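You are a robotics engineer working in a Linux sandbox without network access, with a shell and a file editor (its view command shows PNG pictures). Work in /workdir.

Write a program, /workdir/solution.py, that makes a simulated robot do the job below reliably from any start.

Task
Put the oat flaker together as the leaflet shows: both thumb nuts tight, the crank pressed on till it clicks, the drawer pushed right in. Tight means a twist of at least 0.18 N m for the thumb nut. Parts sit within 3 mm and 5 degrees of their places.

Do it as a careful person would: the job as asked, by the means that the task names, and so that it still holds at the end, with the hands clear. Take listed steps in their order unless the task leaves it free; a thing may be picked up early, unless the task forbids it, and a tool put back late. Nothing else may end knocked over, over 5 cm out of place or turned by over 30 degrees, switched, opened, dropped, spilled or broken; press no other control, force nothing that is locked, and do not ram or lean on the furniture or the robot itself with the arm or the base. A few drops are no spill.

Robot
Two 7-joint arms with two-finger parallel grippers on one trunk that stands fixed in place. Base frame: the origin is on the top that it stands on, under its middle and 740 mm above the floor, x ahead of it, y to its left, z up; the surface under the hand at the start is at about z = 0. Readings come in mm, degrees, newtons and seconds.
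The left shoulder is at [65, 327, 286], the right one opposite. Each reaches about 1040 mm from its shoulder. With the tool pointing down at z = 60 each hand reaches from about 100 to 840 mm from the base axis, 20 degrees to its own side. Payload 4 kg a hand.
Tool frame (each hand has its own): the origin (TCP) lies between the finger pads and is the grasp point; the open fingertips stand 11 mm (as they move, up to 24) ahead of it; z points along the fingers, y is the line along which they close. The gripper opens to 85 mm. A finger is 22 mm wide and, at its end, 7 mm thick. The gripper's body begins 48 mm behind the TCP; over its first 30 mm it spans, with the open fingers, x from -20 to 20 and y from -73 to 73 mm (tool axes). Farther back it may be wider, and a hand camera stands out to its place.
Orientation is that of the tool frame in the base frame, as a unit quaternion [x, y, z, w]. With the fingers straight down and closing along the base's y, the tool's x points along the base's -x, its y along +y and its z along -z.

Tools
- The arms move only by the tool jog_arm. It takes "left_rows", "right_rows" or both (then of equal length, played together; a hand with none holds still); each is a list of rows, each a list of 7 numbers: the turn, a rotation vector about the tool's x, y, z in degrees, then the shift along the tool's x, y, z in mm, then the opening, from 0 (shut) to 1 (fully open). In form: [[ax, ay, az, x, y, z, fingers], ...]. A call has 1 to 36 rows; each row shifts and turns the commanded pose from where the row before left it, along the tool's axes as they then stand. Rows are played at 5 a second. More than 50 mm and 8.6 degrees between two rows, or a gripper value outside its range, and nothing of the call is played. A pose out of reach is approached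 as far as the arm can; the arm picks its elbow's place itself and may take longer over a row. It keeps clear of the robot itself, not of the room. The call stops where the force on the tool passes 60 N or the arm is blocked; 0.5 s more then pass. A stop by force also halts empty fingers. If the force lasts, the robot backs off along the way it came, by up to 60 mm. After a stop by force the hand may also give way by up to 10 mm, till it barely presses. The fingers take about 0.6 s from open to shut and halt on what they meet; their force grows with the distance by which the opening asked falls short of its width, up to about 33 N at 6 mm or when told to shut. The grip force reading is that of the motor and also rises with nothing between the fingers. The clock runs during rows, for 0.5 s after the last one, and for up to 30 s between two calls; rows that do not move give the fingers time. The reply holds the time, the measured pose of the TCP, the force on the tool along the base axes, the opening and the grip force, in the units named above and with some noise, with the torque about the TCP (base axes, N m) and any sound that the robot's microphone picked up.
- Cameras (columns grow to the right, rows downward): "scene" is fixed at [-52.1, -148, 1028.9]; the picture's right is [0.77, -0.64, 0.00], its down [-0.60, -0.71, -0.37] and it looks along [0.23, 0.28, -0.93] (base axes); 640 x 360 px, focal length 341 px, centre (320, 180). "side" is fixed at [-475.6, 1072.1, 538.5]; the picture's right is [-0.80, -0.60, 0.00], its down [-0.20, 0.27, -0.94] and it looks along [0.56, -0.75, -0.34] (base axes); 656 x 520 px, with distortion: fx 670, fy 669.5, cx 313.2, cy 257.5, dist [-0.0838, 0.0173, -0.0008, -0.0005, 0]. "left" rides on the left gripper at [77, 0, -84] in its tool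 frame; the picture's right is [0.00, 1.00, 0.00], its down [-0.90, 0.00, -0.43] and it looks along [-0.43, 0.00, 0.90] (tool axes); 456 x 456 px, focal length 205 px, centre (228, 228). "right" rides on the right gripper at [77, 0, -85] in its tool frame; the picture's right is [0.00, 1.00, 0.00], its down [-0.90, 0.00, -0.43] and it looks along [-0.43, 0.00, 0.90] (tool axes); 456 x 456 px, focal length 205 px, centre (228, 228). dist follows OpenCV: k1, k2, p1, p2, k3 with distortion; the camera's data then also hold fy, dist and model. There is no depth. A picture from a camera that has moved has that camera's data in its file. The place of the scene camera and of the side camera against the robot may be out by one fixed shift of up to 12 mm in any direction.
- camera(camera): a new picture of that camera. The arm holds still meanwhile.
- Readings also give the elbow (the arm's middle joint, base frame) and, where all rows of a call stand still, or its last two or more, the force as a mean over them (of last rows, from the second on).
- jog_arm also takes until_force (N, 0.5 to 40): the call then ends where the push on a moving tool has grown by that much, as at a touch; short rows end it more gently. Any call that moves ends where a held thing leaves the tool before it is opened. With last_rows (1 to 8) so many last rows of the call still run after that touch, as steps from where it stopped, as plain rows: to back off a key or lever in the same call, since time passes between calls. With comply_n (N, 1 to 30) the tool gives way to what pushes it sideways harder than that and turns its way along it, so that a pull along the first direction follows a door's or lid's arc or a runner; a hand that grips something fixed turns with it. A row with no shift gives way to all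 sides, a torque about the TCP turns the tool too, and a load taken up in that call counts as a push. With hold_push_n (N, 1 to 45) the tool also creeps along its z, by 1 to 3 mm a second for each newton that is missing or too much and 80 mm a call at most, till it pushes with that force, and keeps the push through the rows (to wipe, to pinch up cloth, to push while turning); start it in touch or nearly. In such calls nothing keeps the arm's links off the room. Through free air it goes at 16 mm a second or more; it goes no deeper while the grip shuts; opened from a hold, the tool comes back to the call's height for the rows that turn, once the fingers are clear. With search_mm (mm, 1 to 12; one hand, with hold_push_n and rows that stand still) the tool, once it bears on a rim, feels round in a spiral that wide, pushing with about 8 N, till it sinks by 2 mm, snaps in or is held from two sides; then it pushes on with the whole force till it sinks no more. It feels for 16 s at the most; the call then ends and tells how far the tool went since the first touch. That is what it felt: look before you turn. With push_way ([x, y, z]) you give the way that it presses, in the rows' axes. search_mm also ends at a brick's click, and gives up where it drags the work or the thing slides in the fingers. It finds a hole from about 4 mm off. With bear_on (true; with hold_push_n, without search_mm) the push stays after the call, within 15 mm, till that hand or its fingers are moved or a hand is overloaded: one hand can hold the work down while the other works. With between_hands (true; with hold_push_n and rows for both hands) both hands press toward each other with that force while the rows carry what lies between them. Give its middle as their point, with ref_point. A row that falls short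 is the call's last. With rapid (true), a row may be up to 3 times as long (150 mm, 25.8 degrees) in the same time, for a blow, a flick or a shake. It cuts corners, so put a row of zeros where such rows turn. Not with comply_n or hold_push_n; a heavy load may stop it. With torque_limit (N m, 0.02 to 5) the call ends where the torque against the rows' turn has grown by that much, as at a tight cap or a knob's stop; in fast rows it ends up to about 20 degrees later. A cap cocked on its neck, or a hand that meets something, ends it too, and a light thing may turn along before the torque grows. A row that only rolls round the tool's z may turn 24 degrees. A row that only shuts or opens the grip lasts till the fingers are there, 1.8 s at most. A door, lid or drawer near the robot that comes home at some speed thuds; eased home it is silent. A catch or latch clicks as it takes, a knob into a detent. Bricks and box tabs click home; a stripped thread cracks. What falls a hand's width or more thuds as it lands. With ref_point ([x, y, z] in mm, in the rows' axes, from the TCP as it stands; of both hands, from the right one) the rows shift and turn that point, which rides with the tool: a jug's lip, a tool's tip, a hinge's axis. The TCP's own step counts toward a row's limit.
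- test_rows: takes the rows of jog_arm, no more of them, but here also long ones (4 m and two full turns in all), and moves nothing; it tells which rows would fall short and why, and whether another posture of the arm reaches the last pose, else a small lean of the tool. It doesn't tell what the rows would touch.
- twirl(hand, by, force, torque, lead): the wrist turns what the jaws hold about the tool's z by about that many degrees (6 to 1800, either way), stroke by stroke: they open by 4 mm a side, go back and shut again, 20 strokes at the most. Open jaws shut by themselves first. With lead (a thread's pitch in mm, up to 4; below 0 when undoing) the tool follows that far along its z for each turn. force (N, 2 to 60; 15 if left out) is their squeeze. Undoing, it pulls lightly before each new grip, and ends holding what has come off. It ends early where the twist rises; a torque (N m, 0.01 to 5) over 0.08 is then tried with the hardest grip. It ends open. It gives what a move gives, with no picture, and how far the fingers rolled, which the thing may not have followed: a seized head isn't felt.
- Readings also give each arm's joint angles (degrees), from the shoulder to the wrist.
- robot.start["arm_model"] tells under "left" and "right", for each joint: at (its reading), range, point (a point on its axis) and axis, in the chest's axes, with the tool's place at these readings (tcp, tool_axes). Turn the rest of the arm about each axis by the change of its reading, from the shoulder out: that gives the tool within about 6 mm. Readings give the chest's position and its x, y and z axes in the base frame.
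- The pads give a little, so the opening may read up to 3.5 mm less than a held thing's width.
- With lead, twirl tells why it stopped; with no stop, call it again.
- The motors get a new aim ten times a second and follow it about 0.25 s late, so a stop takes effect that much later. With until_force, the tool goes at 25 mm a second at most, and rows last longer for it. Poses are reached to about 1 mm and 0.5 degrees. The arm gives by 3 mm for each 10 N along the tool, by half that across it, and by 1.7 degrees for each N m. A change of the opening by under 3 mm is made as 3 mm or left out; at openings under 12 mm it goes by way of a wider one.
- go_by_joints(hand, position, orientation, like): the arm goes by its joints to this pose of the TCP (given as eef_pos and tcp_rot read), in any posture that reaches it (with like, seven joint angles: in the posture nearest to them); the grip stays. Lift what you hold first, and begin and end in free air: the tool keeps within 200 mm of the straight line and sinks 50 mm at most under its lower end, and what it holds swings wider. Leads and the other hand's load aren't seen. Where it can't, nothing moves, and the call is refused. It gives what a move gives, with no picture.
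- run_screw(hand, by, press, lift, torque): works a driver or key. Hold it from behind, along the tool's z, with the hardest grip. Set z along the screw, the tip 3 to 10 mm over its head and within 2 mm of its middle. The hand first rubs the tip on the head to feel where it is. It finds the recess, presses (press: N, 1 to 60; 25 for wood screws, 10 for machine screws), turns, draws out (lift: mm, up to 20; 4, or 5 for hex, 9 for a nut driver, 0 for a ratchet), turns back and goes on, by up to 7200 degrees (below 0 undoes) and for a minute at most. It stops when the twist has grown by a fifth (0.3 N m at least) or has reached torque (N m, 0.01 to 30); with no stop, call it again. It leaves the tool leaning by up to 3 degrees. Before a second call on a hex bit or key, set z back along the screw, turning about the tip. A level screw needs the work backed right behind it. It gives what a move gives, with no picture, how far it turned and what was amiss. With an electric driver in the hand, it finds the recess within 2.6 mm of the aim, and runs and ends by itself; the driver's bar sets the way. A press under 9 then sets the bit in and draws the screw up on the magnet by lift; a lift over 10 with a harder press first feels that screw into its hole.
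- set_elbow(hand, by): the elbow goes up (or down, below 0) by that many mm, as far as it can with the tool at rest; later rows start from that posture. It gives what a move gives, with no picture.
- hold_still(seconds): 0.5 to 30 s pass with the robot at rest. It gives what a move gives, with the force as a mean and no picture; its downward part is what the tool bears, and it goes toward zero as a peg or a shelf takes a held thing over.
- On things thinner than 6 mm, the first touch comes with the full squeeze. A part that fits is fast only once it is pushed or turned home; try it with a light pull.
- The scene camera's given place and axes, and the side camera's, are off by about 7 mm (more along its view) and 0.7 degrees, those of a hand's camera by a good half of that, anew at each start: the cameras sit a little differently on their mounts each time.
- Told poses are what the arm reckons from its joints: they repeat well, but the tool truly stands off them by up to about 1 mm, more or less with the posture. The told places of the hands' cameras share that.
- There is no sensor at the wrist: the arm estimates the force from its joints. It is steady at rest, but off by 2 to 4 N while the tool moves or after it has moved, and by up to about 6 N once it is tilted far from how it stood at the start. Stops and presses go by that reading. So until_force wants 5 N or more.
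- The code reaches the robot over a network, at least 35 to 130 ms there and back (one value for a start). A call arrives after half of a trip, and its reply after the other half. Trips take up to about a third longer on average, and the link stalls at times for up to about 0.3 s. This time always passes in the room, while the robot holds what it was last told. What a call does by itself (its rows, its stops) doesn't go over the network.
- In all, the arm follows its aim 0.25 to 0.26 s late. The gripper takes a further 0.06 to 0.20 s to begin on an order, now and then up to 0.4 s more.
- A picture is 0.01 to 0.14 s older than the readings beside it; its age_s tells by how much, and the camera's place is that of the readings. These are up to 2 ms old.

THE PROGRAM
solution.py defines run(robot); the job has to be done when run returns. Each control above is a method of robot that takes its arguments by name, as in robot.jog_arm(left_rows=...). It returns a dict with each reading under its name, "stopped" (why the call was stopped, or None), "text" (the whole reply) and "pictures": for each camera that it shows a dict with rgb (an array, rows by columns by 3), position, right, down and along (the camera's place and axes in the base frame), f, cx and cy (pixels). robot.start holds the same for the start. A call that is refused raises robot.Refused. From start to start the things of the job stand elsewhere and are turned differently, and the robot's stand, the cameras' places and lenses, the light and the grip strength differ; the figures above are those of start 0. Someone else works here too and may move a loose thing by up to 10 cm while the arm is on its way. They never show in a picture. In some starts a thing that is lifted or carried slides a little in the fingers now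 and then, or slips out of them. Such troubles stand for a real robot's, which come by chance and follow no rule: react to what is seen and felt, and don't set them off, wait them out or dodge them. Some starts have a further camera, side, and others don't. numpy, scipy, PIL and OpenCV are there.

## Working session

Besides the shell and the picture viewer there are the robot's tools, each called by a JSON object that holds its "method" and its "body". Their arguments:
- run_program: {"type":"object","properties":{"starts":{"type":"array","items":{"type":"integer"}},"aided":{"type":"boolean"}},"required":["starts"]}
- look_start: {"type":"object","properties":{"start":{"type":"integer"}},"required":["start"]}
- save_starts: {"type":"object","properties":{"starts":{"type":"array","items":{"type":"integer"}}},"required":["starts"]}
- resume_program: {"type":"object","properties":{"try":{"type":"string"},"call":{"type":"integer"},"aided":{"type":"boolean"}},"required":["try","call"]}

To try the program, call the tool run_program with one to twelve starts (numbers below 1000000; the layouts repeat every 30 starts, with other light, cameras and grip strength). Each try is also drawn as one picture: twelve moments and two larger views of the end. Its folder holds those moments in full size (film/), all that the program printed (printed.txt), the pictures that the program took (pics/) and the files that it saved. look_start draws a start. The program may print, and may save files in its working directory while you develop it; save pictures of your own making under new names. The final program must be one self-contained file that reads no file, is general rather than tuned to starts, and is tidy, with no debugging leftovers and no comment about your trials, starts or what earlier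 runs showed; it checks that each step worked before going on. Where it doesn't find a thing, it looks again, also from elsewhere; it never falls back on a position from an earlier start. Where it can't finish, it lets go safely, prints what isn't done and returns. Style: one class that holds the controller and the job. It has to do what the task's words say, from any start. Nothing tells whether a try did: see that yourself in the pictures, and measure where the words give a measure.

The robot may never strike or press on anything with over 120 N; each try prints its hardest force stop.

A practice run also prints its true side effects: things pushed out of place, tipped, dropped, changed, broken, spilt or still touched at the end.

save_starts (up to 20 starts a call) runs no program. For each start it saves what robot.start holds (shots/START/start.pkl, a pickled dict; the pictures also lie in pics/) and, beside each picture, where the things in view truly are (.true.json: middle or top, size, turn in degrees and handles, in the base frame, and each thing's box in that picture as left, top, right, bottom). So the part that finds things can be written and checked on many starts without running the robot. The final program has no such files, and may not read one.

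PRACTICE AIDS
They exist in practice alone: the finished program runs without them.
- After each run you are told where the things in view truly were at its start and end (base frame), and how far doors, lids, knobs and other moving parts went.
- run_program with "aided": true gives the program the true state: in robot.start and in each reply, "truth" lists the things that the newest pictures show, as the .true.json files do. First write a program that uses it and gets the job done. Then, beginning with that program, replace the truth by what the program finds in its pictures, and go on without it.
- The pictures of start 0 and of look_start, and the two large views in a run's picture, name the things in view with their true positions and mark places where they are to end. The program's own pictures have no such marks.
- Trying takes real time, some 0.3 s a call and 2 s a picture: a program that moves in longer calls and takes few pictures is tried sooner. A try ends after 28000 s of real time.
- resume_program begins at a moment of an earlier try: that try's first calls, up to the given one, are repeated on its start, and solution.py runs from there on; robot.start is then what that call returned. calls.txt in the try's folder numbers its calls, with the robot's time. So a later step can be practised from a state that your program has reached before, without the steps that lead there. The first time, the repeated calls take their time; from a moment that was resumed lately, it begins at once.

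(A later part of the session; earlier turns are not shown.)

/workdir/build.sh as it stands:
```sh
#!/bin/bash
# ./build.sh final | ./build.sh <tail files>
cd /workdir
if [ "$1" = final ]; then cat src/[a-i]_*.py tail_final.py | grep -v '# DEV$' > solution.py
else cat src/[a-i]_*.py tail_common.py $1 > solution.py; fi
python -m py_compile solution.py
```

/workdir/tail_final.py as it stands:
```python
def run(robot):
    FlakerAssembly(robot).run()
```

```bash
cd /workdir && cat src/c_vis.py src/d_find.py; grep -h "sound" runs/039_start*/log.txt | sort | uniq -c
```

```text
# ---------------------------------------------------------------- fitting shapes to pictures

def make_view(picture, mount=np.eye(4)):
    """A picture with its camera's pose, corrected by what is known of the camera's mount."""
    axes = np.array([picture["right"], picture["down"], picture["along"]]).T
    told = pose(picture["position"], Rotation.from_matrix(axes).as_matrix())
    image = np.ascontiguousarray(picture["rgb"], np.uint8)
    free = np.zeros(image.shape[:2], bool)
    free[3:-3, 3:-3] = True
    return Rec(image=image, told=told, pose=told @ mount, f=picture["f"], free=free, field=None,
               centre=np.array([picture["cx"], picture["cy"]]) - 0.5)


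def project(view, points):
    """Pixel places and depths of base-frame points."""
    local = (points - view.pose[:3, 3]) @ view.pose[:3, :3]
    depth = np.maximum(local[..., 2], 1.0)
    return local[..., :2] / depth[..., None] * view.f + view.centre, depth


def sample(image, uv):
    uv = uv.astype(np.float32)
    return cv2.remap(image, uv[..., 0], uv[..., 1], cv2.INTER_LINEAR, borderMode=cv2.BORDER_REPLICATE).astype(np.float32)


def is_open(view, uv):
    """Which pixel places show the room rather than the gripper or nothing."""
    height, width = view.free.shape
    u = np.clip(uv[..., 0] + 0.5, 0, width - 1).astype(int)
    v = np.clip(uv[..., 1] + 0.5, 0, height - 1).astype(int)
    return view.free[v, u]


def edges_in_view(form, T, view, others=()):
    """A part's visible edge points with their pixel places and the normals in the picture."""
    eye = view.pose[:3, 3]
    points, tangents = outline(form, place(inv(T), eye))
    points, tangents = place(T, points), tangents @ T[:3, :3].T
    uv, depth = project(view, points)
    run = project(view, points + tangents)[0] - uv
    keep = is_open(view, uv) & (depth > 25) & (np.linalg.norm(run, axis=1) > 0.25 * view.f / depth)
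    for other, where, shrink in others:
        back = inv(where)
        keep[keep] = ~hidden(other.body, place(back, points[keep]), place(back, eye), shrink)
    return points[keep], uv[keep], unit(run[keep]) @ ((0, 1), (-1, 0))


def find_edges(view, uv, normals, reach):
    """How far along each normal the likeliest picture edge lies, and its strength (0 to 1)."""
    steps = np.arange(-np.ceil(2 * reach) - 3, np.ceil(2 * reach) + 3.5) / 2
    line = uv[:, None] + steps[:, None] * normals[:, None]
    side = 1.1 * normals[:, None, ::-1] * (1, -1)
    left, middle, right = (sample(view.image, line + k * side) for k in (-1, 0, 1))
    mean = (left + middle + right) / 3
    across = np.linalg.norm(mean[:, 2:] - mean[:, :-2], axis=2)
    along = np.linalg.norm(right - left, axis=2)[:, 1:-1] / 2.2
    before, peak, after = across[:, :-2], across[:, 1:-1], across[:, 2:]
    strength = (peak - along[:, 1:-1] - 2) / (mean[:, 2:-2].mean(2) + 25)
    strength = np.where((peak >= before) & (peak > after), np.maximum(strength, 0), 0)
    strength = strength / (strength + 0.12)
    offset = steps[2:-2] + 0.25 * (before - after) / np.minimum(before - 2 * peak + after, -1e-6)
    best = np.arange(len(uv)), np.argmax(strength * np.exp(-0.7 * (steps[2:-2] / reach) ** 2), 1)
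    return np.where(strength[best] > 0, offset[best], reach), strength[best]


def edge_terms(form, T, view, reach, others=()):
    """Edge offsets (px), strengths, and how a shift and turn of the part would change them."""
    points, uv, normals = edges_in_view(form, T, view, others)
    if len(points) < 3:
        return np.zeros(0), np.zeros(0), np.zeros((0, 6))
    offset, strength = find_edges(view, uv, normals, reach)
    depth = project(view, points)[1]
    slope = np.c_[normals * view.f, -((uv - view.centre) * normals).sum(1)] / depth[:, None]
    slope = slope @ view.pose[:3, :3].T
    return offset, strength, np.c_[slope, np.radians(np.cross(points - T[:3, 3], slope))]


def weights(offset, strength, reach):
    return strength / (1 + (offset / (0.3 * reach)) ** 2) ** 1.5


def fit(form, T, views, spread, reaches=(3, 2, 1.5, 1.2, 1), others=(), axes=np.eye(3)):
    """Refines a pose on the pictures' edges.

    spread tells how far the pose may be off along and about the given axes.  Returns the pose
    and the share of the part's edges that the pictures bear out.
    """
    frame = np.kron(np.eye(2), axes)
    prior = frame @ np.diag(np.asarray(spread, float) ** -2) @ frame.T
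    start = T
    for reach in reaches:
        terms = [edge_terms(form, T, view, reach, others) for view in views]
        offset, strength, slopes = (np.concatenate(t) for t in zip(*terms))
        if len(offset) < 12:
            return Rec(pose=start, score=0.0, count=len(offset))
        step = np.zeros(6)
        for _ in range(4):
            w = weights(offset - slopes @ step, strength, reach) / (0.4 * reach) ** 2
            step = np.linalg.solve(slopes.T * w @ slopes + prior,
                                   slopes.T * w @ offset + prior @ gap(T, start))
        T = nudged(T, step)
    near = np.exp(-((offset - slopes @ step) / 0.8) ** 2)
    return Rec(pose=T, score=float(np.mean(near * np.minimum(strength / 0.45, 1))), count=len(offset))


def edge_field(image):
    """Each pixel's edge as a vector at twice its angle, of a length between 0 and 1."""
    gx, gy = (cv2.Sobel(image, cv2.CV_32F, *d, ksize=3) / 8 for d in ((1, 0), (0, 1)))
    field = np.dstack([(gx * gx - gy * gy).sum(2), 2 * (gx * gy).sum(2)])
    floor = 0.06 * (cv2.blur(image.mean(2, np.float32), (5, 5)) + 25)
    return field / (np.linalg.norm(field, axis=2) + floor ** 2)[..., None]


def match(form, T, views, steps, others=()):
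    """How well the pictures' edges fit the part after each of many small steps from T."""
    turns = Rotation.from_rotvec(steps[:, 3:], degrees=True).as_matrix()
    total, count = np.zeros(len(steps)), 0
    for view in views:
        points, _, normals = edges_in_view(form, T, view, others)
        every = len(points) // 160 + 1
        points, normals = points[::every], normals[::every]
        if len(points) < 5:
            continue
        if view.field is None:
            view.field = cv2.GaussianBlur(edge_field(view.image), (0, 0), 1.0) * view.free[..., None]
        moved = (points - T[:3, 3]) @ turns.transpose(0, 2, 1) + (T[:3, 3] + steps[:, :3])[:, None]
        doubled = np.c_[normals[:, 0] ** 2 - normals[:, 1] ** 2, 2 * normals.prod(1)]
        total += (sample(view.field, project(view, moved)[0]) * doubled).sum((1, 2))
        count += len(points)
    return total / max(count, 1)


def grid(*ranges):
    return np.array(list(itertools.product(*ranges)), float)


def peaks(steps, scores, count, spacing):
    """The best of the steps that lie at least so far apart."""
    scores, found = scores.copy(), []
    while len(found) < count and scores.max() > -np.inf:
        found.append(steps[np.argmax(scores)])
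        scores[np.linalg.norm(steps - found[-1], axis=1) < spacing] = -np.inf
    return found


def refine(form, T, views, spread, others=(), slack=6.0):
    """Like fit, for a standing part that may be off by slack (mm and degrees)."""
    shifts = np.linspace(-slack, slack, 2 * int(slack / 1.5) + 1)
    steps = grid(shifts, shifts, [0], [0], [0], np.linspace(-slack, slack, 2 * int(slack / 3) + 1))
    scores = match(form, T, views, steps, others)
    fits = [fit(form, nudged(T, step), views, spread, others=others) for step in peaks(steps, scores, 2, 4)]
    return max(fits, key=lambda f: f.score)


def fit_in_hand(form, T, view, others, pivot):
    """Like fit, for a part that may have slid between the pads, and turned there by up to pivot degrees."""
    axes = view.tool[:3, :3]
    slips = grid(np.arange(-8, 8.1), [0], np.arange(-6, 12.1), [0], np.arange(-pivot, pivot + 1, 2), [0])
    steps = slips @ np.kron(np.eye(2), axes.T)
    steps[:, :3] += np.radians(np.cross(steps[:, 3:], T[:3, 3] - view.tool[:3, 3]))
    scores = match(form, T, [view], steps, others)
    spread = (1.5, 0.5, 1.5, 0.6, pivot / 10, 0.6)
    fits = [fit(form, nudged(T, step), [view], spread, (2.5, 2, 1.5, 1.2, 1.2, 1), others, axes)
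            for step in [np.zeros(6)] + peaks(steps, scores, 7, 3)]
    shifts, twists = np.transpose([apart(T, f.pose) for f in fits])
    return fits[np.argmax([f.score for f in fits] - 0.005 * (shifts + twists) - (shifts / 25) ** 2)]


def fit_mount(form, T, views):
    """The pose of a standing part and the offset of the camera that took the views, found together."""
    loose = [refine(form, T, [view], (6, 6, 6, 0.5, 0.5, 3), slack=15) for view in views]
    poses = [seen.pose for seen in loose]
    state = np.zeros(12)
    prior = np.array([30, 30, 0.7, 0.15, 0.15, 10, 6, 6, 8, 0.5, 0.5, 0.5]) ** -2.0
    play = np.diag(np.array([0.3, 0.3, 0.3, 0.06, 0.06, 0.06]) ** 2)
    for reach in (2, 1.5, 1.2, 1.2, 1):
        normal, right = np.diag(prior), -prior * state
        for i, view in enumerate(views):
            poses[i] = fit(form, poses[i], [view], (2, 2, 2, 1, 1, 1), (reach,)).pose
            offset, strength, slopes = edge_terms(form, poses[i], view, reach)
            information = slopes.T * weights(offset, strength, reach) @ slopes / 4 + 1e-6 * np.eye(6)
            trust = np.linalg.inv(np.linalg.inv(information) + play)

            def miss(s):
                camera = view.told @ nudged(np.eye(4), s[6:])
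                return gap(nudged(T, s[:6]), camera @ inv(view.pose) @ poses[i])

            error = miss(state)
            slope = np.array([miss(state + 0.01 * d) - error for d in np.eye(12)]).T / 0.01
            if reach < 2:
                trust = trust / (1 + error @ trust @ error / 12)
            normal += slope.T @ trust @ slope
            right -= slope.T @ trust @ error
        state += np.linalg.solve(normal, right)
    T, mount = nudged(T, state[:6]), nudged(np.eye(4), state[6:])
    for view in views:
        view.pose = view.told @ mount
    return T, mount, fit(form, T, views, [0.01] * 6, (1.2,)).score


# ---------------------------------------------------------------- finding things

def make_chart(views, low, high, cell):
    """A top-down chart of the room between two corners (x, y); its levels are drawn as needed."""
    size = tuple(int(n) for n in (np.subtract(high, low) / cell)[::-1])
    return Rec(views=views, low=np.array(low, float), cell=cell, size=size, levels={},
               images=[cv2.GaussianBlur(view.image, (0, 0), 0.2 * cell) for view in views])


def chart_level(chart, level):
    """The edges so many cells over the table, as far as the pictures agree on them; rows run along x."""
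    if level not in chart.levels:
        to_room = np.array([[0, chart.cell, chart.low[0]], [chart.cell, 0, chart.low[1]], [0, 0, level * chart.cell], [0, 0, 1]])
        columns, rows = np.arange(chart.size[0], dtype=np.float32), np.arange(chart.size[1], dtype=np.float32)[:, None]
        total, count = np.zeros((*chart.size[::-1], 2), np.float32), np.float32(0.3)
        for view, image in zip(chart.views, chart.images):
            lens = np.array([[view.f, 0, view.centre[0]], [0, view.f, view.centre[1]], [0, 0, 1]])
            H = lens @ (inv(view.pose) @ to_room)[:3]
            shown = cv2.warpPerspective(view.free.astype(np.uint8), H, chart.size, flags=cv2.WARP_INVERSE_MAP)
            depth = np.float32(H[2, 0]) * columns + np.float32(H[2, 1]) * rows + np.float32(H[2, 2])
            weight = (cv2.erode(shown, None) & (depth > 60)) * (400 / np.maximum(depth, 250)) ** 2
            if weight.any():
                flat = cv2.warpPerspective(image, H, chart.size, flags=cv2.WARP_INVERSE_MAP | cv2.INTER_LINEAR)
                total += edge_field(flat) * weight[..., None]
                count = count + weight
        field = cv2.GaussianBlur(total / (count + 0 * columns + 0 * rows)[..., None], (0, 0), 0.7)
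        chart.levels[level] = cv2.split(field)
    return chart.levels[level]


def sightings(kind, lie, chart, floor, count):
    """The likeliest poses (score, pose) of a part that lies in a given way on a top at height floor."""
    T = resting(kind, lie, np.array([0, 0, floor]), 0)
    points, tangents = outline(SHAPES[kind], place(inv(T), (1, 1, 3000)))
    points, tangents = place(T, points), tangents @ T[:3, :3].T
    level = np.flatnonzero(abs(tangents[:, 2]) < 0.85)
    level = level[np.linspace(0, len(level) - 1, min(len(level), 70)).astype(int)]
    points, doubled = points[level], 2 * np.radians([heading(t[[1, 0]]) + 90 for t in tangents[level]])
    lengthwise = np.cos(doubled) > 0
    reach = int(np.linalg.norm(points[:, :2], axis=1).max() / chart.cell) + 2
    levels = (points[:, 2] / chart.cell).round().astype(int)
    planes = {k: [np.pad(plane, reach) for plane in chart_level(chart, k)] for k in set(levels)}
    width, height = chart.size
    best, best_yaw = np.zeros((height, width), np.float32), np.zeros((height, width), np.float32)
    for yaw in np.arange(0, lie.period, min(15, 130 / reach)):
        cells = (place(spin(Z, yaw), points)[:, :2] / chart.cell).round().astype(int) + reach
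        sums = np.zeros((2, height, width), np.float32)
        for (i, j), k, angle, group in zip(cells, levels, doubled - 2 * np.radians(yaw), lengthwise):
            for plane, share in zip(planes[k], (np.cos(angle), np.sin(angle))):
                cv2.scaleAdd(plane[i:i + height, j:j + width], share, sums[int(group)], sums[int(group)])
        shares = np.maximum(sums, 0) / np.maximum([(~lengthwise).sum(), lengthwise.sum()], 1).astype(np.float32)[:, None, None]
        score = shares[0] + shares[1] if min(lengthwise.sum(), (~lengthwise).sum()) < 4 else 2 * np.sqrt(shares[0] * shares[1])
        best_yaw[score > best] = yaw
        best = np.maximum(best, score)
    found = []
    for _ in range(count):
        i, j = np.unravel_index(np.argmax(best), best.shape)
        spot = np.r_[chart.low + chart.cell * np.array([i, j]), floor]
        found.append((float(best[i, j]), resting(kind, lie, spot, best_yaw[i, j])))
        cv2.circle(best, (int(j), int(i)), min(reach // 2 + 2, int(20 / chart.cell) + 1), 0, -1)
    return found


def nearest_views(views, point, count=5):
    """The closest of the views that show a point."""
    showing = [view for view in views if project(view, point)[1] > 60 and is_open(view, project(view, point)[0])]
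    return sorted(showing, key=lambda view: np.linalg.norm(view.pose[:3, 3] - point))[:count]


def overlap(a, b):
    """Whether two things would take up the same room."""
    if np.linalg.norm(middle(a.kind, a.pose) - middle(b.kind, b.pose)) > radius(a.kind) + radius(b.kind):
        return False
    for one, other in ((a, b), (b, a)):
        inner = place(inv(other.pose) @ one.pose, SHAPES[one.kind].inner)
        if (clearance(SHAPES[other.kind].body, inner) < -1).mean() > 0.1:
            return True
    return False


def tint(kind, T, views):
    """The colour that the pictures show at a thing's place: redness, blueness and brightness, as logarithms."""
    pixels = []
    for view in views:
        uv = project(view, place(T, SHAPES[kind].inner))[0]
        pixels.append(sample(view.image, uv[None])[0, is_open(view, uv)])
    red, green, blue = np.log(np.vstack(pixels + [(100, 100, 100)]) + 12).T
    return np.mean([red - green, blue - green, (red + green + blue) / 3], axis=1)


def off_colour(seen, usual):
    """How far a colour is from a part's usual one; light and viewpoint account for up to about 1."""
    play = 0.17 + 0.23 * np.linalg.norm(usual[:2])
    return np.linalg.norm((seen - usual) / (play, play, 1.3))


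def screens(things, T):
    """The things that may hide something at T, as fit() takes them."""
    return [(SHAPES[t.kind], t.pose, 0.3) for t in things if np.linalg.norm((t.pose - T)[:2, 3]) < 190]


def rated(kind, seen, views, others):
    """A fit with its score weighed by how much of the thing is in sight, and by its telling detail.

    Large things are sought before the cameras' mounts are known, so each picture gets some play.
    """
    seen.kind = kind
    if radius(kind) > 100:
        singly = [fit(SHAPES[kind], seen.pose, [view], (3, 3, 3, 0.2, 0.2, 0.4), (3, 2, 1.2, 1), others) for view in views]
        seen.score = sum(f.score * f.count for f in singly) / max(sum(f.count for f in singly), 1)
    screened = max(sum(len(edges_in_view(SHAPES[kind], seen.pose, view)[0]) for view in views) - seen.count, 0)
    seen.score -= max(seen.score - 0.3, 0) * (screened / (screened + seen.count + 1)) ** 2
    seen.score *= min(seen.count / max(60, 1.5 * radius(kind)), 1)
    if kind in MARKS:
        mark = fit(MARKS[kind], seen.pose, views, [0.2] * 6, (1.5, 1), [(SHAPES[kind], seen.pose, 0.6), *others])
        if mark.count >= 12:
            seen.score = 0.7 * seen.score + 0.3 * min(mark.score, seen.score + 0.1)
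    return seen


def examine(kind, T, views, others, slack):
    """Refines and rates a pose at which a thing may be lying."""
    return rated(kind, refine(SHAPES[kind], T, views, (4, 4, 0.7, 0.4, 0.4, 3), others, slack), views, others)


def examine_tipped(seen, views, others):
    """The same sighting, or a clearly better one in which the part is propped up on something."""
    centre = middle(seen.kind, seen.pose)
    tips = [pose(centre) @ spin(axis, 9) @ pose(-centre) @ seen.pose for axis in (0 * X, X, -X, Y, -Y)]
    fits = [fit(SHAPES[seen.kind], T, views, (4, 4, 4, 7, 7, 4), (4, 3, 2, 1.5, 1.2, 1), others) for T in tips]
    best = rated(seen.kind, max(fits, key=lambda f: f.score), views, others)
    best.score -= 0.06
    return best if best.score > seen.score else seen


def search(kind, chart, floors, things, guesses=(), colour=None):
    """The sightings of a kind of thing that leave room for the known things and have its colour, best first."""
    count = max(30 // (len(RESTS[kind]) * len(floors)), 6) * (1 if colour is None else 8)
    found = [s for lie in RESTS[kind] for floor in floors for s in sightings(kind, lie, chart, floor, count)]
    poses = [T for _, T in sorted(found, key=lambda s: -s[0])]

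    def setting(T):
        return nearest_views(chart.views, middle(kind, T)), screens(things, T)

    def plausible(T):
        if colour is not None and off_colour(tint(kind, T, setting(T)[0]), colour) > 1.2:
            return False
        return not any(overlap(Rec(kind=kind, pose=T), thing) for thing in things)

    poses = list(itertools.islice(filter(plausible, poses), 24))
    if kind in END_FOR_END:
        poses += [T @ END_FOR_END[kind] for T in poses[:6]]
    seen = [examine(kind, T, *setting(T), 1.5 * chart.cell) for T in [*guesses, *poses] if len(setting(T)[0]) > 1]
    seen.sort(key=lambda s: -s.score)
    if radius(kind) < 100:
        seen[:4] = [examine_tipped(s, *setting(s.pose)) for s in seen[:4]]
    return sorted((s for s in seen if plausible(s.pose)), key=lambda s: -s.score)


      9   sound ['heard: snap'] snap
      1   sound ['heard: thud, thud'] thud, thud
      1   sound ['heard: thud, thud, thud, thud'] thud, thud, thud, thud
```

```bash
cd /workdir && for s in 112 100 110; do echo "--- $s"; grep -v "stock\|twirl\|  press" runs/039_start$s/log.txt | grep -B4 -A9 "Setback" | cut -c1-200; done
```

```text
--- 112
  seat right block [ 0.24 -0.2   0.04] 0.85 138 [v64] err [-0.2 -0.5 -1.4] tilt 0.2/0
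== plan cover [('right', 4.8, -20), None] 403.0
  lying cover [-1.44  0.34  0.89 -0.04  0.27 -0.14] 0.86 of 0.74 [v66] err [-0.3  0.4 -0.8] tilt 0.2/0
picked cover right lean -20 width 51.9 [  75.8   54.2   -0.4   76.6   -9.1   30.  -157.9]
Setback with the cover: the cover slipped out of the fingers
== plan cover [('right', 4.8, -20), None] 463.1
  reach right [199.64 337.54 113.34] [ 0.    0.34 -0.94] 12 right hand would fall short: row 6, 7, 8, 9, 10, 11, 12 (row 6: the arm would meet the other arm; short by 22.0 mm and 0.0 degrees; another 
Setback with the cover: the way down is out of reach
== plan cover [('right', 5.3, 20), None] 525.0
  lying cover [-0.69  0.47  0.74 -0.16  0.07  0.07] 0.83 of 0.79 [v74] err [-0.3  1.1 -0.7] tilt 0.7/0
picked cover right lean 20 width 51.9 [74.6 54.3 -3.  76.4 -4.2 30.  18.4]
  held [-0.65  0.2   1.34 -0.03  0.11 -0.26] 0.76 177 [v75] err [ 0.2  0.4 -1.2] tilt 0.4/1
  held [ 0.31  0.45 -0.13 -0.11 -0.68  0.22] 0.77 174 [v76] err [ 0.7  0.9 -1.8] tilt 0.7/1
  frame [ 0.8   0.8   0.39  0.01  0.05 -0.08] 0.82 86 [v76] err [-0.   0.3 -0.9] tilt 0.1/0
  insert left -0.8 off [ 0.03  0.85 -0.77] [-0.8 -0.5  0.7] True
  frame [-0.04 -0.09 -0.07  0.02 -0.03  0.03] 0.8 298 [v77] err [-0.1  0.2 -1. ] tilt 0.1/0
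  seat cover [ 0.35 -0.56  1.12] 0.83 226 [v77] err [ 0.2  0.8 -2.1] tilt 0.8/0
--- 100
  frame [ 0.27  0.06  0.26  0.04  0.06 -0.48] 0.74 410 [v65] err [-0.  -0.9  0.5] tilt 0.2/0
  seat left nut [ 0.03  0.04 -0.13] 0.57 144 [v65] err [ 0.6 -0.4  1.3] tilt 0.6/0
== plan right nut [('right', 1.0, -10), None] 718.6
  lying right nut [ 0.64  0.27  0.05 -0.01 -0.03 -6.01] 0.41 of 0.62 [v67] err [ 0.3 -0.2  0.8] tilt 0.4/0
Setback with the right nut: the right nut is not where it was
== plan right nut [('right', 1.6, 10), None] 743.7
  lying right nut [-0.3   0.33  0.08  0.05 -0.02 -0.  ] 0.56 of 0.66 [v73] err [-0.3  0.1  1.1] tilt 0.1/0
picked right nut right lean 10 width 27.6 [  2.9  30.7  -9.8 135.7   2.9  23.2 154.2]
  held [ 0.15  0.02  2.03 -0.12  3.68 -0.01] 0.65 92 [v74] err [-0.4  0.1 -0.9] tilt 3.8/0
  frame [-0.21  0.33 -0.67 -0.02  0.01  0.43] 0.64 234 [v74] err [-0.2 -0.7 -0.2] tilt 0.2/0
  held [-0.28  0.22 -0.24 -0.09  0.23 -0.01] 0.69 90 [v75] err [ 0.  -0.2 -1. ] tilt 0.5/3
  frame [ 0.39  0.09 -0.36 -0.08  0.02  0.04] 0.68 228 [v75] err [ 0.2 -0.6 -0.6] tilt 0.2/0
  insert left 7.5 off [-0.09 -0.34  7.48] [-1.2 -1.2  1.9] True
  frame [ 0.06 -0.19  0.24 -0.02  0.01  0.01] 0.67 264 [v76] err [ 0.3 -0.7 -0.3] tilt 0.2/0
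--
  seat right nut [0.03 0.03 0.17] 0.58 143 [v78] err [ 0.5 -0.1  0. ] tilt 1.2/0
== plan hopper [('right', 0.4, 0), None] 1003.6
  lying hopper [ 0.66  0.31  0.69  0.16 -0.42  5.92] 0.65 of 0.57 [v80] err [0.4 0.2 0.6] tilt 0.9/0
picked hopper right lean 0 width 58.1 [ 19.   22.3  11.6 133.3 -10.7  24.9  27.6]
Setback with the hopper: the hopper slipped out of the fingers
== plan hopper [('right', 0.3, 0), None] 1040.8
  lying hopper [0.09 0.26 0.61 0.   0.04 6.03] 0.66 of 0.49 [v86] err [0.7 0.4 0.4] tilt 0.8/0
picked hopper right lean 0 width 58.1 [ 16.1  21.    5.1 132.2  -4.1  27.2  22.3]
  held [-1.29  0.24  0.2  -0.09 -0.87 -0.  ] 0.51 236 [v87] err [ 0.5 -0.3  0.9] tilt 0.6/1
  frame [-0.86  0.04  0.56  0.12  0.21  0.07] 0.72 324 [v87] err [-0.5 -1.1  0.2] tilt 0.2/0
  held [ 0.12 -0.14  0.2  -0.05 -0.04  0.  ] 0.53 232 [v88] err [ 0.3 -0.   0.8] tilt 0.2/0
  frame [-0.19  0.39  0.03  0.07  0.15 -0.03] 0.71 323 [v88] err [-0.5 -0.8  0.3] tilt 0.4/0
  insert left -0.3 off [-0.52  0.18 -0.3 ] [-2.2 -1.1  4. ] False
  frame [ 0.28 -0.07 -0.14  0.03 -0.08  0.05] 0.75 326 [v89] err [-0.4 -1.   0.1] tilt 0.3/0
  seat hopper [ 1.12  0.66 -0.45] 0.58 274 [v89] err [1.1 0.6 1.1] tilt 0.3/0
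== plan crank [('right', 3.0, 20), None] 1080.1
  lying crank [-0.79  0.47  0.25 -0.14 -0.14 -0.46] 0.57 of 0.44 [v91] err [-1.5 -0.5  1.6] tilt 89.3/90
picked crank right lean 20 width 4.9 [  22.3   43.1   41.5  121.1  -29.9   49.4 -143.2]
Setback with the crank: the crank slipped out of the fingers
== plan crank [('right', 0.6, 20), None] 1120.7
  lying crank [-0.55  1.22 -0.88 -0.13  0.18 -0.88] 0.63 of 0.46 [v97] err [-0.3  0.1  0.3] tilt 94.7/95
picked crank right lean 20 width 4.9 [ 15.7  37.7 -16.8 125.5  22.6  41.  158.4]
  held [-0.43  0.21  3.37  0.18 -0.    0.11] 0.8 65 [v98] err [-0.2 -0.6 -1.8] tilt 90.1/90
  frame [-0.01 -0.64 -0.09 -0.38  0.06  0.1 ] 0.68 243 [v98] err [-0.3 -1.1  0. ] tilt 0.3/0
  held [-0.39  0.32  0.44  0.2  -0.   -0.  ] 0.78 73 [v99] err [-1.  -1.5 -1.8] tilt 90.4/90
  frame [ 0.31 -0.18 -0.01 -0.06 -0.06 -0.01] 0.69 271 [v99] err [-0.1 -1.2 -0. ] tilt 0.3/0
  insert left 14.9 off [ -2.49 -14.72   0.33] [-2.2 -2.7  0. ] True
  search: stopped in row 3 (right hand): it sank and bears again, or is held from two sides; the commanded pose is now the measured one [-1.89  1.58 -2.27 -1.51  0.19 -1.55] [-2.8 -3.2 -0.4]
--- 110
  seat right nut [-0.   -0.   -0.59] 0.76 142 [v83] err [ 0.6 -0.5  0.8] tilt 0.9/0
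== plan hopper [('left', 1.9, -10), None] 948.1
  lying hopper [-0.06  0.35  0.52  0.37  0.26  6.05] 0.64 of 0.62 [v85] err [-0.2 -0.4  0.5] tilt 0.2/0
picked hopper left lean -10 width 56.8 [ 68.3  49.6 -41.2  92.1  27.6  57.8 -60.9]
Setback with the hopper: the hopper slipped out of the fingers
== plan hopper [('left', 15.6, -36), ('left', 11.2, -20)] 1017.8
  reach left [ -42.59 -177.25  146.64] [ 0.22  0.26 -0.94] 20 left hand would fall short: row 15, 16, 17, 18, 19, 20 (row 15: the arm would meet the robot's body; short by 23.0 mm and 2.0 degrees; ano
  lying hopper [ 0.08 -0.21  0.34 -0.2   0.18  0.07] 0.67 of 0.69 [v90] err [ 0.6  0.  -0.7] tilt 76.8/77
picked hopper left lean -20 width 57.5 [101.   58.2 -10.6  67.2  16.9  74.7  14.6]
  held [0.6  0.15 0.21 0.08 0.68 0.11] 0.67 123 [v91] err [-0.7  0.1  0.6] tilt 0.8/1
== plan hopper [('left', 0.3, 0), None] 1073.2
  lying hopper [ 0.26  0.12  0.19  0.28  0.72 -5.84] 0.7 of 0.69 [v93] err [ 0.  -0.3  0.4] tilt 0.4/0
picked hopper left lean 0 width 56.8 [ 27.8  36.7 -10.5 105.1  11.1  39.2  30.1]
  held [-0.18  0.32 -0.05 -0.04 -0.15  0.  ] 0.75 227 [v94] err [-0.  -0.5 -0. ] tilt 0.2/0
```

```bash
cd /workdir && cat rep.py && ./build.sh final && wc solution.py && awk 'length>120 {print FILENAME":"FNR": "length": "$0}' src/*.py | grep -v "# DEV$"; python -m pyflakes --version; python -m pycodestyle --version
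```

```text
def rep(f,*pairs):
    f=f if '.' in f else next(__import__('glob').iglob(f'/workdir/src/{f}_*.py'));s=open(f).read()
    for a,b in zip(pairs[::2],pairs[1::2]):
        if s.count(a)!=1: print('!!!',s.count(a),'matches in',f,':',a[:70])
        else: s=s.replace(a,b)
    open(f,'w').write(s)
def fn(f,name,new):
    "replace (or delete) a whole def"
    import re
    f=next(__import__('glob').iglob(f'/workdir/src/{f}_*.py'));s=open(f).read()
    m=re.search(r'^( *)def '+name+r'\(.*\n(?:(?:\1 .*)?\n)*',s,re.M)
    if not m: return print('!!! no def',name)
    tail=m.group(0)[len(m.group(0).rstrip('\n')):]
    open(f,'w').write(s[:m.start()]+(new.strip('\n')+tail if new else '')+s[m.end():])
 1926 11842 96717 solution.py
src/b_parts.py:42: 125:         solids += [box((104 * s, 110 * s), (-100, 100), (0, BOARD_TOP)), box((-110, 110), (94 * s, 100 * s), (0, BOARD_TOP))]
src/b_parts.py:231: 124:         return [((x, 0, 3), Y, 52, depth, cost) for x, depth, cost in ((0, 8, 0), (0, 1.8, 2), (-24, 6, 2), (24, 6, 2))], []
src/c_vis.py:23: 121:     return cv2.remap(image, uv[..., 0], uv[..., 1], cv2.INTER_LINEAR, borderMode=cv2.BORDER_REPLICATE).astype(np.float32)
src/d_find.py:13: 129:         to_room = np.array([[0, chart.cell, chart.low[0]], [chart.cell, 0, chart.low[1]], [0, 0, level * chart.cell], [0, 0, 1]])
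src/d_find.py:51: 127:         shares = np.maximum(sums, 0) / np.maximum([(~lengthwise).sum(), lengthwise.sum()], 1).astype(np.float32)[:, None, None]
src/d_find.py:52: 127:         score = shares[0] + shares[1] if min(lengthwise.sum(), (~lengthwise).sum()) < 4 else 2 * np.sqrt(shares[0] * shares[1])
src/d_find.py:109: 123:         singly = [fit(SHAPES[kind], seen.pose, [view], (3, 3, 3, 0.2, 0.2, 0.4), (3, 2, 1.2, 1), others) for view in views]
src/f_job.py:150: 129:         posts = TRUNK + [(a.shoulder * (X + Y), a.shoulder, 55) for a in self.arms.values()] + [(idle, idle + UPPER_ARM * Z, 82)]
src/f_job.py:217: 121:         return [T for a, b in zip(stops, stops[1:]) if sum(apart(a, b)) > 0.01 for T in between(a, b, 32, 8.3)] or [goal]
src/f_job.py:258: 121:                 stopped = self.call("go_by_joints", hand=hand, position=above[:3, 3].tolist(), like=plan.joints.tolist(),
src/g_look.py:121: 130:             return centre is None or name not in self.things or np.linalg.norm((self.things[name].pose[:3, 3] - centre)[:2]) < 170
src/g_look.py:133: 121:                 floors += FRAME_FLOORS if np.linalg.norm(place(inv(self.things["frame"].pose), centre)[:2]) < 150 else ()
src/g_look.py:138: 124:             found = [seen for seen in found if seen.score * (1 + 0.4 * vividness) > bar * self.usual_scores.get(kind, 0.55)]
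src/g_look.py:191: 134:         for seen in search("rough frame", make_chart(views, centre - 180, centre + 180, 4), [0], [], [self.things["frame"].pose])[:4]:
src/g_look.py:265: 135:             views = self.look_around(middle(seat.kind, self.in_frame(seat.pose)) - (expected + 40 * seat.way[1]) * self.way(seat), 200)
src/h_plan.py:61: 126:         for spare, least, cost in ((22, 1.5, 0), (15, 1.5, 0), (9, 1.5, 0), (9, 0.3, 4), (6, 0.3, 5), (9, -1, 8), (6, -1, 9)):
src/h_plan.py:63: 123:             if closed > least - 0.7 and self.hand_room([shifted(grasp.tool, d * Z) for d in (0, 15, 35)], opening) > least:
src/h_plan.py:120: 124:         self.things = {s.name: Rec(kind=s.kind, pose=T @ s.pose) for s in SEATS[:-1]} | {"frame": Rec(kind="frame", pose=T)}
src/h_plan.py:140: 123:             option = not crowds and self.drawer_effort(goal) < 2.5 and self.plan("frame", [(goal, 0)], [0 * Z, 12 * Z], 21)
src/i_work.py:100: 124:             return shifted(self.in_frame(variant) @ inv(arm.held.grip), rise * Z - (seat.depth + distance) * self.way(seat))
src/i_work.py:134: 127:                 self.follow(hand, [arm.aim] * 3, hold_push_n=7, search_mm=seat.feel, push_way=(way @ arm.aim[:3, :3]).tolist())
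src/i_work.py:182: 122:             return pose(self.in_frame(seat.pose)[:3, 3] + (above + 4.5 + fingertip(27)) * Z, turn(Z, yaw) @ POINTING_DOWN)
src/i_work.py:185: 127:         plans = [(plan.cost + (hand != self.hand) + abs(plan.joints[6]) / 200 + self.misgivings(hand, grip(yaw, 0)), hand, yaw)
src/i_work.py:217: 122:             plans = [self.posture(hand, shifted(T, by)) for by in (8 * way, -(run + 15) * way, 90 * Z - (run + 15) * way)]
src/i_work.py:218: 128:             if all(plans) and self.hand_room([shifted(T, -d * way) for d in (9, 25, run + 15)], 0, ("drawer",) * (run > 0)) > 5:
src/i_work.py:343: 129:         for step in (self.clear_hands, self.clear_hands, lambda: self.park(self.hand), lambda: self.park(self.other(self.hand))):
python3.13: No module named pyflakes
python3.13: No module named pycodestyle
```

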